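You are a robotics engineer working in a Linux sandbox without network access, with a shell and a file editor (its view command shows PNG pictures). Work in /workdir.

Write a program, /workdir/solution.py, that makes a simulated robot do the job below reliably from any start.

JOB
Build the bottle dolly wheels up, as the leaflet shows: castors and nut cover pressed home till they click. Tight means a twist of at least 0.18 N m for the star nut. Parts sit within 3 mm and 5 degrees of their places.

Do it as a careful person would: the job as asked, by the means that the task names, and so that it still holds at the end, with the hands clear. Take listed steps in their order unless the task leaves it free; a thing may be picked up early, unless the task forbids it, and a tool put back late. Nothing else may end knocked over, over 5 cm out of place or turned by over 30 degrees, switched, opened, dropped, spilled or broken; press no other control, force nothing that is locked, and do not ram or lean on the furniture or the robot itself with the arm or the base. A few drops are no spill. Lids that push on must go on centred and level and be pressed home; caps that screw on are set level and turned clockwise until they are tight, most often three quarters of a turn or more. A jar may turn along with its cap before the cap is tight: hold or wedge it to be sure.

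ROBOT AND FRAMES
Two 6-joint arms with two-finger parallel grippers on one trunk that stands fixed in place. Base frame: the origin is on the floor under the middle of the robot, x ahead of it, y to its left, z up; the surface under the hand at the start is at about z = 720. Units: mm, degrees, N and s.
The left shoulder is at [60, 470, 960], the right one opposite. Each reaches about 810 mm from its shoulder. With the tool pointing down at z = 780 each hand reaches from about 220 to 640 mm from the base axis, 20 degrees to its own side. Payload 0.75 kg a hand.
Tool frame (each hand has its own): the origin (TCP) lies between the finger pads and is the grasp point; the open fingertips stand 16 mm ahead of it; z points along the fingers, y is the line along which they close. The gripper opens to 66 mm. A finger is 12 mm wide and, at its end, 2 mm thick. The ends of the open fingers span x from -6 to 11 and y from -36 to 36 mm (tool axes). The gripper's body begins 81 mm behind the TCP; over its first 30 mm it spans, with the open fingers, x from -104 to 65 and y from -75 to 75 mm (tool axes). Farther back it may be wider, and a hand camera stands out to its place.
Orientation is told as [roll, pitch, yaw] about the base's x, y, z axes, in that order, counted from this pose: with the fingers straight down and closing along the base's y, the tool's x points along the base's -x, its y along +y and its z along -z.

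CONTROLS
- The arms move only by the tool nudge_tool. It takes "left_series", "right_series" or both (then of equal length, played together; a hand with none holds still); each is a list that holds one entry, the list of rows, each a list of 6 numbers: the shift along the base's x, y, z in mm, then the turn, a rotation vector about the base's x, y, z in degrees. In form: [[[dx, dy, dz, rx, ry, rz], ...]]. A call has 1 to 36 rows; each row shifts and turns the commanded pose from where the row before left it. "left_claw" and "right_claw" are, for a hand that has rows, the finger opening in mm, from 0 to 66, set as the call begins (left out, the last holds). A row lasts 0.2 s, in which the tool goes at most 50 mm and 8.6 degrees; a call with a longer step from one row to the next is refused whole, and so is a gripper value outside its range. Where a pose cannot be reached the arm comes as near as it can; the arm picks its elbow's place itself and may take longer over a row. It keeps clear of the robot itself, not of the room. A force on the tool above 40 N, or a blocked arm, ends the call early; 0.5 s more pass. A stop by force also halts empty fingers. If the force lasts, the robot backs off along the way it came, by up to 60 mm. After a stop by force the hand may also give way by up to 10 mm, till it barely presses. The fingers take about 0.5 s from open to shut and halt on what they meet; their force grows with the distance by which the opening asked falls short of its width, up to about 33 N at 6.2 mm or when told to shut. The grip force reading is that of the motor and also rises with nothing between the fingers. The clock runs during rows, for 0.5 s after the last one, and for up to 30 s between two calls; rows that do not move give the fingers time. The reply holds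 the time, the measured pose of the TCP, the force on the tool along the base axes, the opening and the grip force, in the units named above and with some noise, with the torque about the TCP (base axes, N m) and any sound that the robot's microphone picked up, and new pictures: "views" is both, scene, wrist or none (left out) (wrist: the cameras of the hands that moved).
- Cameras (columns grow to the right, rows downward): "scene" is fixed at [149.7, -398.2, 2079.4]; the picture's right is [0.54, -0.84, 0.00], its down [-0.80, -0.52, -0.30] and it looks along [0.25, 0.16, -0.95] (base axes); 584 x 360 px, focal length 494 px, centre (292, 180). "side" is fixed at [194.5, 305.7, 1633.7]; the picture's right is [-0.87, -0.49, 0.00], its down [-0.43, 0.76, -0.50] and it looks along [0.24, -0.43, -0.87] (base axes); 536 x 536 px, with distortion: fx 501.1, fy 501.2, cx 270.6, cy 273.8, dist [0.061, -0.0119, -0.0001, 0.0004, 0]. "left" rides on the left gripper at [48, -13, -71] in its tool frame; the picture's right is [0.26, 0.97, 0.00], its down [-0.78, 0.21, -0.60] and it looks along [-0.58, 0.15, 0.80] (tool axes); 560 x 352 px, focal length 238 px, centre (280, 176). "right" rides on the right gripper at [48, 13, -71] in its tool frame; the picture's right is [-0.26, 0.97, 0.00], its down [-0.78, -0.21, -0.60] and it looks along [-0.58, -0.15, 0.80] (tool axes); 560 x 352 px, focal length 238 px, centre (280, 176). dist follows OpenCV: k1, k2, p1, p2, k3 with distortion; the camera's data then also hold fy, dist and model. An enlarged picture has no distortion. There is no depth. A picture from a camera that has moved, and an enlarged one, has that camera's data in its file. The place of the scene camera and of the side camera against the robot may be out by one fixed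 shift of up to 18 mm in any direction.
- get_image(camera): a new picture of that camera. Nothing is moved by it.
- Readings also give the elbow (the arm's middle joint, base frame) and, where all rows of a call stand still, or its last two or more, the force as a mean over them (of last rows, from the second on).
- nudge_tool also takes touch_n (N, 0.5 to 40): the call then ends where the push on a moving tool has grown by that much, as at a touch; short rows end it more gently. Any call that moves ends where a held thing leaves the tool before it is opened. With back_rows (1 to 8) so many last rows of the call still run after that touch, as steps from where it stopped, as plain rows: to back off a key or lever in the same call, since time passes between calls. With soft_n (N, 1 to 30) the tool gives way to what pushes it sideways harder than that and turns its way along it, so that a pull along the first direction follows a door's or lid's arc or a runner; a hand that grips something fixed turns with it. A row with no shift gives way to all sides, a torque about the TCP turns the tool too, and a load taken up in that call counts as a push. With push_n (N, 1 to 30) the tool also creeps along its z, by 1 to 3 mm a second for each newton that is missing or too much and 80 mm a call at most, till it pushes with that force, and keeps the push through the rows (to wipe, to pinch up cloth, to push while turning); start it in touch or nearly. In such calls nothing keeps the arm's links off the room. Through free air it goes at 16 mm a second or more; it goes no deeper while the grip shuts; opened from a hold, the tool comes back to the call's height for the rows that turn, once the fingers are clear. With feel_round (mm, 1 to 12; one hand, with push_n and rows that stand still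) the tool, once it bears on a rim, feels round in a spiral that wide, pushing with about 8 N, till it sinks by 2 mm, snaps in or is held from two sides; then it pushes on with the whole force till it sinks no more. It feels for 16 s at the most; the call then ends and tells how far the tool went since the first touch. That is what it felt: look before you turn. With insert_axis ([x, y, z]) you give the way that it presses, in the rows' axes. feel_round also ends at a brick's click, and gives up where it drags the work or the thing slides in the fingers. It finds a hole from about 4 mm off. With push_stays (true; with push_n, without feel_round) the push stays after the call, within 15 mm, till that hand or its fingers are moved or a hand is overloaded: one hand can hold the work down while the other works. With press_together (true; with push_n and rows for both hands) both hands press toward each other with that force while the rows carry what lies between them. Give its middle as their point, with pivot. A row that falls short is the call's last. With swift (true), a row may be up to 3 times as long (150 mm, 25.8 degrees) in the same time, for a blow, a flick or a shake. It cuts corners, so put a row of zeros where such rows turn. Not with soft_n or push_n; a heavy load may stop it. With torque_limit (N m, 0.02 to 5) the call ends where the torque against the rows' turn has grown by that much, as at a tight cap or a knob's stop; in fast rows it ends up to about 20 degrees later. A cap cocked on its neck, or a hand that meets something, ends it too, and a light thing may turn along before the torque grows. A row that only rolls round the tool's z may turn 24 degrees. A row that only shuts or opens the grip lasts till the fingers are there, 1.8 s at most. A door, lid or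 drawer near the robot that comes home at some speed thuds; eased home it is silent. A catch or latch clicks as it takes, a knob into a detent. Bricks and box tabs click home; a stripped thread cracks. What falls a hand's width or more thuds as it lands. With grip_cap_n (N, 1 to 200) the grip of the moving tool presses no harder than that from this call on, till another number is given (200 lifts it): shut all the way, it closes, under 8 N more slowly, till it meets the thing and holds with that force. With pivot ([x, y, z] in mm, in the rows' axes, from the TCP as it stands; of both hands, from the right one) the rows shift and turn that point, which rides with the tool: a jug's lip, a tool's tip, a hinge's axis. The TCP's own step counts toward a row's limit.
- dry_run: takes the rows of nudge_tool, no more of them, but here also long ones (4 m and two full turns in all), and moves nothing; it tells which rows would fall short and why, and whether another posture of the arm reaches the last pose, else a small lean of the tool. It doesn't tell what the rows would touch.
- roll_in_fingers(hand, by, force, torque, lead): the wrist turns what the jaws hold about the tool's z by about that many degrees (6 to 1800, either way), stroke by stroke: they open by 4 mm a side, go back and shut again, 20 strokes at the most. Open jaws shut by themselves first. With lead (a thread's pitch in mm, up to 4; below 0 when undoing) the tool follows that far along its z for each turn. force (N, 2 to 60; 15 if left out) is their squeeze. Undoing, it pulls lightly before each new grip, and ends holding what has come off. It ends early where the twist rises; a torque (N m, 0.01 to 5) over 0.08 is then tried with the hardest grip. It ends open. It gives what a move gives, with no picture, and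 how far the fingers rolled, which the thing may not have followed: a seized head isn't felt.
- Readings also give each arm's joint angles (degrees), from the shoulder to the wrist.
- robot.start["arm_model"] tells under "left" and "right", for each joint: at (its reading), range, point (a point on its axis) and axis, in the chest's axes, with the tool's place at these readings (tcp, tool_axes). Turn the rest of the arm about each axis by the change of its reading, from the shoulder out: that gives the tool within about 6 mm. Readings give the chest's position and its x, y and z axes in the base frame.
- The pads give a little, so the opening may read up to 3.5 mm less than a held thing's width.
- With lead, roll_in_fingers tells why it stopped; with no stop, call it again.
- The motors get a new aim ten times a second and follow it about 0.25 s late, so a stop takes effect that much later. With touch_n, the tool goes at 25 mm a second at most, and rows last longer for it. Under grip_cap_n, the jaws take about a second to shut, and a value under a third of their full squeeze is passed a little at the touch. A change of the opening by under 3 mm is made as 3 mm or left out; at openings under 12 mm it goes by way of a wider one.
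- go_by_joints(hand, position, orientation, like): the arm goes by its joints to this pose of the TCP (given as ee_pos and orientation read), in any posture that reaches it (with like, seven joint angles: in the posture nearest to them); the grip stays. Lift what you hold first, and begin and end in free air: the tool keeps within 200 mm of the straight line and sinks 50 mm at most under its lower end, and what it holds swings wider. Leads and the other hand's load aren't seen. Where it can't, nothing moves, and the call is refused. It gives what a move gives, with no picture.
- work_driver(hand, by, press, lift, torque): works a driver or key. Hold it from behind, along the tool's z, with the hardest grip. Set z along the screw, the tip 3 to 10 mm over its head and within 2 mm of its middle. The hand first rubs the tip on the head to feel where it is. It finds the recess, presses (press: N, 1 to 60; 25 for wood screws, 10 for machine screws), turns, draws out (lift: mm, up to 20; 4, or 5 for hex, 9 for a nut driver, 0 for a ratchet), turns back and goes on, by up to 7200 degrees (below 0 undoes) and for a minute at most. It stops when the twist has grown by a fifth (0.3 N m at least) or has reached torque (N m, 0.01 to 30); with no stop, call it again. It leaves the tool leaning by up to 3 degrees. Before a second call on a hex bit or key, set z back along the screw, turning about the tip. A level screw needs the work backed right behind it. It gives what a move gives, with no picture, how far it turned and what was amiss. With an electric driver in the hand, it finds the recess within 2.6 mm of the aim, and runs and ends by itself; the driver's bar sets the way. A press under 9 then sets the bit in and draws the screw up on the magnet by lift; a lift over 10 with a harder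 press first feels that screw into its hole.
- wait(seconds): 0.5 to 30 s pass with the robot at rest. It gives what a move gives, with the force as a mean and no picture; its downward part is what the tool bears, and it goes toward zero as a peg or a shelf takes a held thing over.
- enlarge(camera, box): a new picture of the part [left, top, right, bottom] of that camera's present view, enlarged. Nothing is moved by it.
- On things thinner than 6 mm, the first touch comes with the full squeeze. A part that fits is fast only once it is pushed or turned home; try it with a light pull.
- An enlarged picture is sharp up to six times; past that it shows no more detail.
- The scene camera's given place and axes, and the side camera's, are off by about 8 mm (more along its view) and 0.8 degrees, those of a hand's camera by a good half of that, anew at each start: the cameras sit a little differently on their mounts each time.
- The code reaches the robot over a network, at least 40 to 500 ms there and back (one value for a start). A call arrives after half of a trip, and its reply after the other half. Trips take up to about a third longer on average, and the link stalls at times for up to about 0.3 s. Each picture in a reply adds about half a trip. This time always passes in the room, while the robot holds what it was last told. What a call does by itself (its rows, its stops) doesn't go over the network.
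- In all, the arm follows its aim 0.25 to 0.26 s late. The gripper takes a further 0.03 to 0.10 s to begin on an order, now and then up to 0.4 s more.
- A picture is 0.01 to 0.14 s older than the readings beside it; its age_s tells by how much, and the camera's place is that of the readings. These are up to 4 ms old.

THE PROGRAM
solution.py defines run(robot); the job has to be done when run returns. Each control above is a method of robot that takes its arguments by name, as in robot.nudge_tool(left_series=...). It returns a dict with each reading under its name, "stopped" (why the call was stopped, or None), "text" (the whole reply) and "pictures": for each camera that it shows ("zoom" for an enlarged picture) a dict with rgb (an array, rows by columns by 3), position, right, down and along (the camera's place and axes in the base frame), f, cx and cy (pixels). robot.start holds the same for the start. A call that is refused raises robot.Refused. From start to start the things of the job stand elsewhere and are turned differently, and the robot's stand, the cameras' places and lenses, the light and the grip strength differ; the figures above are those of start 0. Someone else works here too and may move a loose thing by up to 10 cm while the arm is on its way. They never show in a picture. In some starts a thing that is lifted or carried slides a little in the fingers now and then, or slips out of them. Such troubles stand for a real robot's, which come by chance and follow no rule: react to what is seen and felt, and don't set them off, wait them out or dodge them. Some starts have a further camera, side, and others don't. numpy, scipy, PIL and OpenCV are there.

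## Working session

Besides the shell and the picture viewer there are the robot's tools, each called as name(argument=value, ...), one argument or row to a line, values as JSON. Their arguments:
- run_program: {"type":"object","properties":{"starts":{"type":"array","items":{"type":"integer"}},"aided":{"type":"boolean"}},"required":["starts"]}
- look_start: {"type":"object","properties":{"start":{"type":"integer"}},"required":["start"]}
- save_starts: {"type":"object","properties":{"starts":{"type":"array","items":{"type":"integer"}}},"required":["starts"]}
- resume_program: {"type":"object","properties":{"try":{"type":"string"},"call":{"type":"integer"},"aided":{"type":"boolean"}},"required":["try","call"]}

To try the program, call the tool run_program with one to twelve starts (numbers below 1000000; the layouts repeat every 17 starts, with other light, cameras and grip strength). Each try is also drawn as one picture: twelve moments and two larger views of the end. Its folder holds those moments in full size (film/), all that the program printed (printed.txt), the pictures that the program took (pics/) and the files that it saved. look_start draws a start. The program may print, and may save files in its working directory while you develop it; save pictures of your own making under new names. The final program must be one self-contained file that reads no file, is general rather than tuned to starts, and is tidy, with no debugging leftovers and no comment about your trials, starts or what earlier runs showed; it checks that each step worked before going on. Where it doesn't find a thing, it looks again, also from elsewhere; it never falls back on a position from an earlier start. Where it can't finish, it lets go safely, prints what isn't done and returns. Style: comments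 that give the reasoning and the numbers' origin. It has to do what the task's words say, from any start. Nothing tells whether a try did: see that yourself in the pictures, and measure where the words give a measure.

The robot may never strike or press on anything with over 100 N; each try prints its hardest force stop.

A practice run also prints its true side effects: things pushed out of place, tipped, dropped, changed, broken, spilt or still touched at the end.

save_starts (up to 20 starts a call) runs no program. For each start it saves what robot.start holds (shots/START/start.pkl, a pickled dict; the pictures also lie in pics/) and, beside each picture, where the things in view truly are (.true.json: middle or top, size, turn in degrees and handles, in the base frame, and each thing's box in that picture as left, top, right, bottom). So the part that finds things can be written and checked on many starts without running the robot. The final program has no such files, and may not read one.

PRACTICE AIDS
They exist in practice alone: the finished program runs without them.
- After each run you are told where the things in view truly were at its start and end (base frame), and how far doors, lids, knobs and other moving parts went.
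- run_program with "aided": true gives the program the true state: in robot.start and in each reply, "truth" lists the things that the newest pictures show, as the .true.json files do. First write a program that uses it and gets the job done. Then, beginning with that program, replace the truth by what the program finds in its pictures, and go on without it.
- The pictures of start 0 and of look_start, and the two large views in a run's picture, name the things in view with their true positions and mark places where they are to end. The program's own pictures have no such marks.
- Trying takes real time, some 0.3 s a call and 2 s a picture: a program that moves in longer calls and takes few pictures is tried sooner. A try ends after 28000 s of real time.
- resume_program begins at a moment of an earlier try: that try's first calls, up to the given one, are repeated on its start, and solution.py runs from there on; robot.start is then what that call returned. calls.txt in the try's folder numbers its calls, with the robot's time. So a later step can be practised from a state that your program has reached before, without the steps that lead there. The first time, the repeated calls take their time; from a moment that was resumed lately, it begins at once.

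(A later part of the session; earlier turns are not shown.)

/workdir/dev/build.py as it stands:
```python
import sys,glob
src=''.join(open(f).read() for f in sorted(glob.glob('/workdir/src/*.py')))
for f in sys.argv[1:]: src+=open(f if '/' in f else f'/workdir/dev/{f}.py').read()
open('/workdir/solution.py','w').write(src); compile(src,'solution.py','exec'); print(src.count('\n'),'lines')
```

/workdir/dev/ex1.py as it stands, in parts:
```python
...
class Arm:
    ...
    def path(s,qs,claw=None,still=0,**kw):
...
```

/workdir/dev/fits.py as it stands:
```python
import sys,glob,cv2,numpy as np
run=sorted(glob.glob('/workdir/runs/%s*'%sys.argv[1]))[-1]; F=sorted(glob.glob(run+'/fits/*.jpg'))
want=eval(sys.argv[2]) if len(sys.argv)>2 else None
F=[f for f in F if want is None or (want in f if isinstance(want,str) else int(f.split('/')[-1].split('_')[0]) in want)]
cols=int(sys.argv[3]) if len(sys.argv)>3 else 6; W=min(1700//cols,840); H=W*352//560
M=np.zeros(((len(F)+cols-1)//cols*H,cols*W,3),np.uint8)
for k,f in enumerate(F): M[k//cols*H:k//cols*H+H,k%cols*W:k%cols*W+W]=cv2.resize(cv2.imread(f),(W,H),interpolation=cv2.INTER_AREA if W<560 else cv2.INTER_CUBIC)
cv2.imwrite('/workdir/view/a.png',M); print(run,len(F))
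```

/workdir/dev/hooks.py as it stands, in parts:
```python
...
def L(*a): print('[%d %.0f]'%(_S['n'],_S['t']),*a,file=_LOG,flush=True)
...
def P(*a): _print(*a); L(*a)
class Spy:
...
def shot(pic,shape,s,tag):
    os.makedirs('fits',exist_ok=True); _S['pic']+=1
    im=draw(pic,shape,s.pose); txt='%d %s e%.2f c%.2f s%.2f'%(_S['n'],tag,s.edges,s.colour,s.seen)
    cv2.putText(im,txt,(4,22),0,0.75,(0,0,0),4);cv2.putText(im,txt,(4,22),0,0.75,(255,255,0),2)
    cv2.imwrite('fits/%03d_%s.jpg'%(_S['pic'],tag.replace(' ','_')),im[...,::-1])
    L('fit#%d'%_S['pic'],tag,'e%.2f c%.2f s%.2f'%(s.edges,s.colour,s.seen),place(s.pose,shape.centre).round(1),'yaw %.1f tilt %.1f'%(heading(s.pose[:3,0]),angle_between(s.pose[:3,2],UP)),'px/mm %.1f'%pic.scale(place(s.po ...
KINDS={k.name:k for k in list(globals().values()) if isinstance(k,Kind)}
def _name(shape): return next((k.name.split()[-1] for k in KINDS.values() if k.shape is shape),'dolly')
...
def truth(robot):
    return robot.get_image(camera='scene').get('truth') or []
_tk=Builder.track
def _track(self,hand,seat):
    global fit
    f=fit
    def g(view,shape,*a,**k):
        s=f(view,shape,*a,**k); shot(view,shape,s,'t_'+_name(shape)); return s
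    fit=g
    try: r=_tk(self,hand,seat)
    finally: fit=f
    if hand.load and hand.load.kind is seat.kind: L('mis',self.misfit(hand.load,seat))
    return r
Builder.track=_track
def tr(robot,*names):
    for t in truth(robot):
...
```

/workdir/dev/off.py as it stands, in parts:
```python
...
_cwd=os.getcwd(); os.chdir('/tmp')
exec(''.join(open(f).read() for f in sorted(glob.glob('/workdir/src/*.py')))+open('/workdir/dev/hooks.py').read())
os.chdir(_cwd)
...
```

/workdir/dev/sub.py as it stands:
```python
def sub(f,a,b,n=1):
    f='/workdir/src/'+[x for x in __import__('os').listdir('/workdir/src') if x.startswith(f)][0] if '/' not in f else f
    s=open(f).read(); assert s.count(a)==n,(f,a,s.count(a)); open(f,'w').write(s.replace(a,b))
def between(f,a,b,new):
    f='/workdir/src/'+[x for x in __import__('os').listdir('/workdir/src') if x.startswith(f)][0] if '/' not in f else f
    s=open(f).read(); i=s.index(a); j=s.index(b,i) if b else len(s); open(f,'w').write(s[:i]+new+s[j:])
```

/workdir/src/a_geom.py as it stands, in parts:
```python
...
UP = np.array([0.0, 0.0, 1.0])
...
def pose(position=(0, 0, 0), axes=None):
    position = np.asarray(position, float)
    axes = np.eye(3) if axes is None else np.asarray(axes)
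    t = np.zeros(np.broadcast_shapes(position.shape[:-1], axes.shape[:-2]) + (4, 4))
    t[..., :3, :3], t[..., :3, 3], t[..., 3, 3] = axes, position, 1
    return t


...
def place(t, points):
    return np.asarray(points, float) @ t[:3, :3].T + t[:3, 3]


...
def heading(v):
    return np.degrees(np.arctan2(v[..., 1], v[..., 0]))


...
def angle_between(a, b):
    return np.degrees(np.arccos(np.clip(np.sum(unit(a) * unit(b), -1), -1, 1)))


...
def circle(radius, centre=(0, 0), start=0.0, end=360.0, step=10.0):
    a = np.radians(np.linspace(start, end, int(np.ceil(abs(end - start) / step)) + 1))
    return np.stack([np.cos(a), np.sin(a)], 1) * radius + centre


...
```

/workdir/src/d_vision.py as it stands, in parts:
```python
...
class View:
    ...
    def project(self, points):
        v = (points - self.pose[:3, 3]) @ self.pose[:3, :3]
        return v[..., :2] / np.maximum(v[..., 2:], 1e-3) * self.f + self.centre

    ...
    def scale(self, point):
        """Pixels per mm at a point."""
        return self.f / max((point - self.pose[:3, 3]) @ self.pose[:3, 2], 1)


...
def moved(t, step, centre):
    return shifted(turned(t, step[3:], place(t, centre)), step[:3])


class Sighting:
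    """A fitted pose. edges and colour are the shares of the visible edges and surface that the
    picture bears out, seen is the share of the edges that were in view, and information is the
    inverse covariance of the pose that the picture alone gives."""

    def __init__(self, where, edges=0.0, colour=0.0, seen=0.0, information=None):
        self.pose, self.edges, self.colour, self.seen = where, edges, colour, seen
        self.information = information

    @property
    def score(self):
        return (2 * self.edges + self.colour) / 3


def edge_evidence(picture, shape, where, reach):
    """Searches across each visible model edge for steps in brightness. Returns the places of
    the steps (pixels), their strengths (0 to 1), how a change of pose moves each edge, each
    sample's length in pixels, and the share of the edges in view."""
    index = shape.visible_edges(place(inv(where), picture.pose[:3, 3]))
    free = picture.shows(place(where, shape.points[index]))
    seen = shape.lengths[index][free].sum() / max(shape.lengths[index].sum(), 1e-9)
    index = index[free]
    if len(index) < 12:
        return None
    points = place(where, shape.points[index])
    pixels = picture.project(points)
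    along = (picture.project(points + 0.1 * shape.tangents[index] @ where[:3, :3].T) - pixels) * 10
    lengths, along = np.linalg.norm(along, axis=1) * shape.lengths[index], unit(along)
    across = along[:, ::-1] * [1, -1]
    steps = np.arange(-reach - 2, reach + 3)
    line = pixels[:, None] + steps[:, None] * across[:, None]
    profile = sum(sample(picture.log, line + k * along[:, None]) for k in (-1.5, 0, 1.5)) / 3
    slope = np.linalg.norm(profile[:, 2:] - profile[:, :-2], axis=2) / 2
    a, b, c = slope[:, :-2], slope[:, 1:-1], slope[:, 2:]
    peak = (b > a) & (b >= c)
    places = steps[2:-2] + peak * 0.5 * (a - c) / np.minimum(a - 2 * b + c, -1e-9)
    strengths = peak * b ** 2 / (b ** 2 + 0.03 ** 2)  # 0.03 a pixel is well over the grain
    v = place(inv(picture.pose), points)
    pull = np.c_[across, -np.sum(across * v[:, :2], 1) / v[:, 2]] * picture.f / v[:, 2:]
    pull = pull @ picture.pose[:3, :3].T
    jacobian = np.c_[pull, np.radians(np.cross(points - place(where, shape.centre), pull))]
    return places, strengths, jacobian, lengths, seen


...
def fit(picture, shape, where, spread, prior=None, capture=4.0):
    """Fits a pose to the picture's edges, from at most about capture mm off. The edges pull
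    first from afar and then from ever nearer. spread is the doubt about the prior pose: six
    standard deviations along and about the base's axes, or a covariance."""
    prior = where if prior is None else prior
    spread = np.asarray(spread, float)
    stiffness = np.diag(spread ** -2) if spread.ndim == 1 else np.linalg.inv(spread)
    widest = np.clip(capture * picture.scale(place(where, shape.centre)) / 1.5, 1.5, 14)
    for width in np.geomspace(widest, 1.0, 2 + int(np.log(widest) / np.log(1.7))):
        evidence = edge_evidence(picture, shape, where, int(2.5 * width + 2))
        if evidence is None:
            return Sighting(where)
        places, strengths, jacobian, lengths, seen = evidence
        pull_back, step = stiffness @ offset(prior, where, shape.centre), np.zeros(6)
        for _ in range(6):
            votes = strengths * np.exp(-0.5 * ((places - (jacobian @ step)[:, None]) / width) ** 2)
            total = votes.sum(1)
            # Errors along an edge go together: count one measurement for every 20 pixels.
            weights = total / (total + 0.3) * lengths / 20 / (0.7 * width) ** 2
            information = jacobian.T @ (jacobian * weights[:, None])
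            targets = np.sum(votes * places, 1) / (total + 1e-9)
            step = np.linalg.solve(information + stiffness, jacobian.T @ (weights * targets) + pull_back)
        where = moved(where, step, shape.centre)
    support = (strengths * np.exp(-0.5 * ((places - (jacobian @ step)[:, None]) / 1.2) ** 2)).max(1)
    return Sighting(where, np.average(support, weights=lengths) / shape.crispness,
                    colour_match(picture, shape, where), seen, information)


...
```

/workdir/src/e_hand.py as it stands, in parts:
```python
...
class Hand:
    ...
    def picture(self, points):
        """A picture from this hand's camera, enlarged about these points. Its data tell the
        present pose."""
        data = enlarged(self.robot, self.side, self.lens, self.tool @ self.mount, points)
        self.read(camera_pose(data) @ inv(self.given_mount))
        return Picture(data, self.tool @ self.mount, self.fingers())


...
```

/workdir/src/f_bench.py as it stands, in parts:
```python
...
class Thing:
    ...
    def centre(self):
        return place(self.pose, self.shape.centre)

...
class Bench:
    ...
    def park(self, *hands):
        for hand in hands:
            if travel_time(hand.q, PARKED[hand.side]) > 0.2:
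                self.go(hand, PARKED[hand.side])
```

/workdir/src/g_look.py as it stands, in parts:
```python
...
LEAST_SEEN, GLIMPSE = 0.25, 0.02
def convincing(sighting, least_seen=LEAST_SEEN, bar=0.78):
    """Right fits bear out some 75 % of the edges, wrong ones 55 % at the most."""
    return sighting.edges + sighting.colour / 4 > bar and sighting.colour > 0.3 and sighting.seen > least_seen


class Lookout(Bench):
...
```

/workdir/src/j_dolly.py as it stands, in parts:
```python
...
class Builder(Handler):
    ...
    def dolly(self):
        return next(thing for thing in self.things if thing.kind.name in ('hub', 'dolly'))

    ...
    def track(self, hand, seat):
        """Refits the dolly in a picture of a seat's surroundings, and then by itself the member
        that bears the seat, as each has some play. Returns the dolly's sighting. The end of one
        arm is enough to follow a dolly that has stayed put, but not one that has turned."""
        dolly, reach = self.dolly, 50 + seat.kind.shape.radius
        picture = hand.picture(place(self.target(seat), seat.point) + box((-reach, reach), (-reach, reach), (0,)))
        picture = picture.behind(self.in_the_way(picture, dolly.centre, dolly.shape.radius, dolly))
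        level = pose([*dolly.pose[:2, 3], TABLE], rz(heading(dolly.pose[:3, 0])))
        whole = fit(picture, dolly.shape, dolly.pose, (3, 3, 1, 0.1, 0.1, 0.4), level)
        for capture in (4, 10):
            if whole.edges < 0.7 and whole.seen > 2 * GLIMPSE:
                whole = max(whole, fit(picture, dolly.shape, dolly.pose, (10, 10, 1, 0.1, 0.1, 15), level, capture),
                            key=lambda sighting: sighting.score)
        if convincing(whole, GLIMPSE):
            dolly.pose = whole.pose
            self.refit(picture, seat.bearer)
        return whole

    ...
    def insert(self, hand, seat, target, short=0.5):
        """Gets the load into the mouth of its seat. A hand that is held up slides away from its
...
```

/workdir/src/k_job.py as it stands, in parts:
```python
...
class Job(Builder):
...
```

```bash
cd /workdir; grep castor runs/025_start10/dev.log | head -30 | cut -c1-130; python3 - <<'E'
import json
for k in (10,27):
    print([(t['centre'],t['tilt']) for t in json.load(open(f'/workdir/shots/{k}/pics/000_scene.true.json'))['things'] if t['name']=='castor'])
E
python3 dev/fits.py 025_start10 "'castor'" 4
```

```text
[44 48] fit#22 castor e0.56 c0.67 s1.00 [ 598.2 -395.2  762. ] yaw 91.1 tilt 4.7 px/mm 1.9
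[44 48] fit#23 castor e0.56 c0.66 s1.00 [ 598.2 -398.3  762.1] yaw 91.0 tilt 3.1 px/mm 1.9
[44 48] fit#24 castor e0.56 c0.66 s1.00 [ 598.2 -398.3  762.1] yaw 91.0 tilt 3.1 px/mm 1.9
[44 48] fit#25 castor e0.56 c0.66 s1.00 [ 598.2 -398.3  762.1] yaw 91.0 tilt 3.1 px/mm 1.9
[45 48] fit#26 castor e0.60 c0.66 s1.00 [ 597.8 -341.9  762. ] yaw 91.1 tilt 4.4 px/mm 1.9
[45 48] fit#27 castor e0.60 c0.65 s1.00 [ 597.7 -342.3  762.1] yaw 90.3 tilt 5.6 px/mm 1.9
[45 48] fit#28 castor e0.60 c0.65 s1.00 [ 597.9 -344.2  762.1] yaw 89.8 tilt 18.0 px/mm 1.9
[45 48] fit#29 castor e0.60 c0.65 s1.00 [ 597.9 -344.2  762.1] yaw 89.8 tilt 18.0 px/mm 1.9
[46 48] fit#30 castor e0.56 c0.67 s1.00 [ 598.2 -393.4  762. ] yaw 91.0 tilt 5.5 px/mm 1.9
[46 48] fit#31 castor e0.56 c0.66 s1.00 [ 598.2 -392.9  762.1] yaw 90.8 tilt 8.0 px/mm 1.9
[46 48] fit#32 castor e0.56 c0.66 s1.00 [ 598.2 -392.9  762.1] yaw 90.8 tilt 8.0 px/mm 1.9
[46 48] fit#33 castor e0.56 c0.66 s1.00 [ 598.2 -392.9  762.1] yaw 90.8 tilt 8.0 px/mm 1.9
[47 48] fit#34 castor e0.83 c0.77 s1.00 [ 659.9 -354.4  735.8] yaw 13.8 tilt 88.2 px/mm 1.9
[48 48] fit#35 castor e0.87 c0.88 s0.95 [ 502.8 -380.8  761.9] yaw 1.0 tilt 1.7 px/mm 1.9
[49 48] fit#36 castor e0.57 c0.66 s1.00 [ 597.9 -347.6  762. ] yaw 91.1 tilt 4.7 px/mm 1.9
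[49 48] fit#37 castor e0.61 c0.65 s1.00 [ 598.  -344.8  762.1] yaw 89.8 tilt 13.6 px/mm 1.9
[49 48] fit#38 castor e0.61 c0.66 s1.00 [ 597.8 -341.4  762.1] yaw 91.1 tilt 3.6 px/mm 1.9
[49 48] fit#39 castor e0.63 c0.63 s0.98 [ 597.6 -337.6  762.1] yaw 91.3 tilt 10.9 px/mm 1.9
[50 48] fit#40 castor e0.46 c0.62 s0.96 [ 490.4 -339.4  738.4] yaw -44.6 tilt 69.1 px/mm 1.9
[51 48] fit#41 castor e0.44 c0.48 s1.00 [ 651.6 -332.8  762. ] yaw -99.0 tilt 9.8 px/mm 2.0
[53 48] fit#42 castor e0.85 c0.87 s0.93 [ 572.5 -471.9  761.9] yaw 1.1 tilt 1.9 px/mm 1.9
[54 48] fit#43 castor e0.68 c0.68 s0.75 [ 599.2 -517.   743.4] yaw -97.2 tilt 80.4 px/mm 1.8
[54 48] fit#44 castor e0.70 c0.67 s0.70 [ 599.2 -517.   743.3] yaw -100.5 tilt 79.3 px/mm 1.8
[54 48] fit#45 castor e0.70 c0.67 s0.71 [ 599.2 -517.   743.3] yaw -101.7 tilt 79.3 px/mm 1.8
[54 48] fit#46 castor e0.70 c0.67 s0.71 [ 599.2 -517.1  743.3] yaw -101.8 tilt 79.4 px/mm 1.8
[([493.0, -383.0, 755.0], 0), ([424.0, -309.0, 734.0], 90), ([489.0, -586.0, 734.0], 90), ([654.0, -367.0, 734.0], 90), ([563.0, -476.0, 755.0], 0)]
[([493.0, -383.0, 755.0], 0), ([424.0, -309.0, 734.0], 90), ([489.0, -587.0, 734.0], 90), ([654.0, -367.0, 734.0], 90), ([563.0, -476.0, 755.0], 0)]
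/workdir/runs/025_start10 25
```

View /workdir/view/a.png

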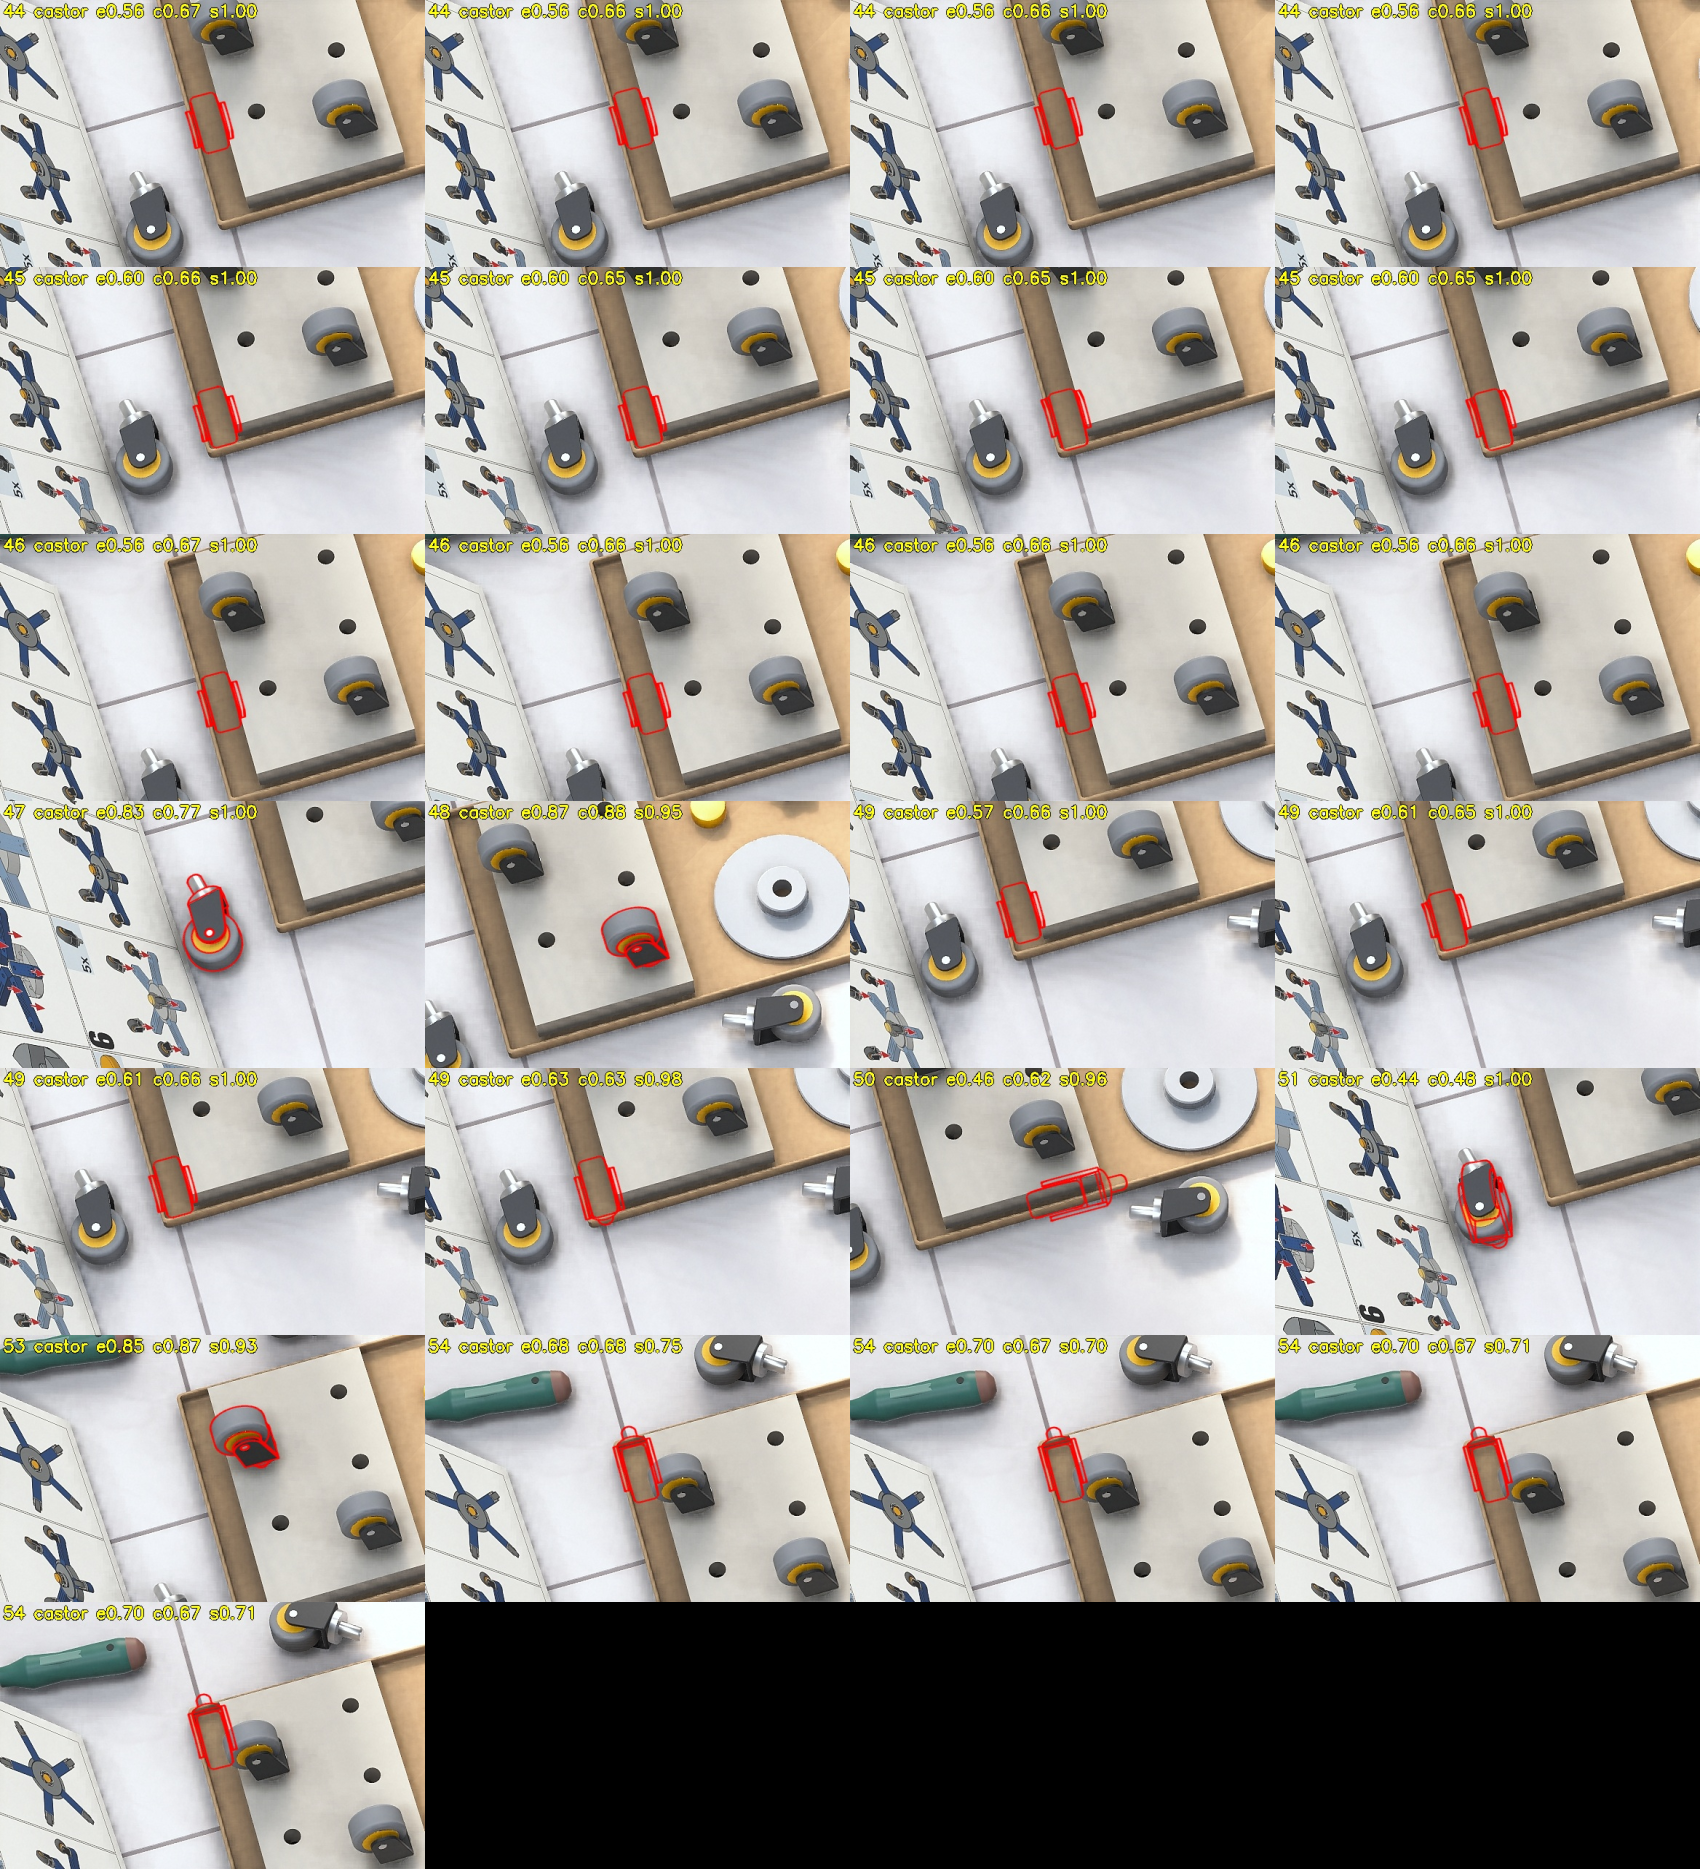

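```bash
cd /workdir; cat > /tmp/e.py <<'E'
import sys; sys.path.insert(0,'/workdir/dev')
from sub import *
sub('d_','''    """A fitted pose. edges and colour are the shares of the visible edges and surface that the
    picture bears out, seen is the share of the edges that were in view, and information is the
    inverse covariance of the pose that the picture alone gives."""

    def __init__(self, where, edges=0.0, colour=0.0, seen=0.0, information=None):
        self.pose, self.edges, self.colour, self.seen = where, edges, colour, seen
        self.information = information
''','''    """A fitted pose. edges and colour are the shares of the visible edges and surface that the
    picture bears out, and weakest is that share among the edges of the worst direction. seen is the
    share of the edges that were in view, and information is the inverse covariance of the pose
    that the picture alone gives."""

    def __init__(self, where, edges=0.0, weakest=0.0, colour=0.0, seen=0.0, information=None):
        self.pose, self.edges, self.weakest, self.colour, self.seen = where, edges, weakest, colour, seen
        self.information = information
''')
sub('d_','''    the steps (pixels), their strengths (0 to 1), how a change of pose moves each edge, each
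    sample's length in pixels, and the share of the edges in view."""''','''    the steps (pixels), their strengths (0 to 1), how a change of pose moves each edge, each
    sample's length and direction in the picture, and the share of the edges in view."""''')
sub('d_',"return places, strengths, jacobian, lengths, seen","return places, strengths, jacobian, lengths, heading(along), seen")
sub('d_',"places, strengths, jacobian, lengths, seen = evidence","places, strengths, jacobian, lengths, directions, seen = evidence")
sub('d_','''    return Sighting(where, np.average(support, weights=lengths) / shape.crispness,
                    colour_match''','''    support /= shape.crispness
    bins = lengths * (np.cos(np.radians(directions - np.arange(0, 180, 30)[:, None])) ** 4 + 0.02)
    return Sighting(where, np.average(support, weights=lengths), np.min(bins @ support / bins.sum(1)),
                    colour_match''')
sub('d_','''    widest = np.clip(capture * picture.scale(place(where, shape.centre)) / 1.5, 1.5, 14)
''','''    skin = place(where, shape.skin)
    middle = skin[np.linalg.norm(picture.project(skin) - picture.size / 2, axis=1).argmin()]
    widest = np.clip(capture * picture.scale(middle) / 1.5, 1.5, 14)
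''')
between('j_',"        whole = fit(picture, dolly.shape, dolly.pose, (3, 3, 1","        if convincing(whole, GLIMPSE):",'''        whole = fit(picture, dolly.shape, dolly.pose, (3, 3, 1, 0.1, 0.1, 0.4), level, 2.5)
        # Pressing may have shifted it by some mm, and screwing turned it.
        steps = [(*shift, 0, 0, 0, 0) for radius in (4, 9) for shift in circle(radius, step=180 / radius + 15)[1:]]
        steps += [(0, 0, 0, 0, 0, turn) for turn in (-4, 4, -9, 9, -15, 15)]
        for step in steps:
            if whole.weakest > 0.6 or whole.seen < GLIMPSE / 2:
                break
            spread = (6, 6, 1, 0.1, 0.1, 1.5 + abs(step[5]))
            sighting = fit(picture, dolly.shape, moved(dolly.pose, np.array(step), np.zeros(3)), spread, level, 3.5)
            whole = max(whole, sighting, key=lambda s: s.score * (s.seen > whole.seen / 2))
''')
sub('/workdir/dev/hooks.py',"txt='%d %s e%.2f c%.2f s%.2f'%(_S['n'],tag,s.edges,s.colour,s.seen)","txt='%d %s e%.2f w%.2f c%.2f s%.2f'%(_S['n'],tag,s.edges,s.weakest,s.colour,s.seen)")
sub('/workdir/dev/hooks.py',"'e%.2f c%.2f s%.2f'%(s.edges,s.colour,s.seen),place","'e%.2f w%.2f c%.2f s%.2f'%(s.edges,s.weakest,s.colour,s.seen),place")
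between('/workdir/dev/hooks.py',"    def g(view,shape,*a,**k):\n        s=f(view","    if hand.load and hand.load.kind is seat.kind: L('mis'","""    got=[]
    def g(view,shape,*a,**k):
        s=f(view,shape,*a,**k); got.append((view,shape,s)); return s
    fit=g
    try: r=_tk(self,hand,seat)
    finally: fit=f
    for k,(view,shape,s) in enumerate(got):
        if s is r or k==len(got)-1 and shape is not got[0][1]: shot(view,shape,s,'t_'+_name(shape)+('%d'%len(got) if len(got)>2 and s is r else ''))
""")
E
python3 /tmp/e.py; cat > dev/m11.py <<'E'

_id=Lookout.identify
def _ident(self,picture,thing,reach,stances):
    s=_id(self,picture,thing,reach,stances); c=place(s.pose,thing.shape.centre)
    T=[t for t in _S['truth'] if t['name'].endswith(thing.kind.name)]
    d=min([np.hypot(*(c[:2]-t['centre'][:2])) for t in T],default=-1)
    L('IDENT',thing.kind.name.split()[-1],'d%.0f e%.2f w%.2f c%.2f s%.2f'%(d,s.edges,s.weakest,s.colour,s.seen),c,'tilt %.0f'%angle_between(s.pose[:3,2],UP),convincing(s))
    return s
Lookout.identify=_ident
def run(robot):
    robot=Spy(robot); b=Job(robot); b.park(b.left,b.right); _S['truth']=truth(robot)
    try:
        step(b,b.calibrate,b.right); step(b,b.take_stock)
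    except Setback as e: P('gave up',e)
    for t in _S['truth']:
        K=[x for x in b.things if t['name'].endswith(x.kind.name)]
        if K and min(np.hypot(*(x.centre[:2]-t['centre'][:2])) for x in K)>18: P('MISSED',t['name'],t['centre'])
E
python3 dev/build.py hooks m11
```

```text
2208 lines
```

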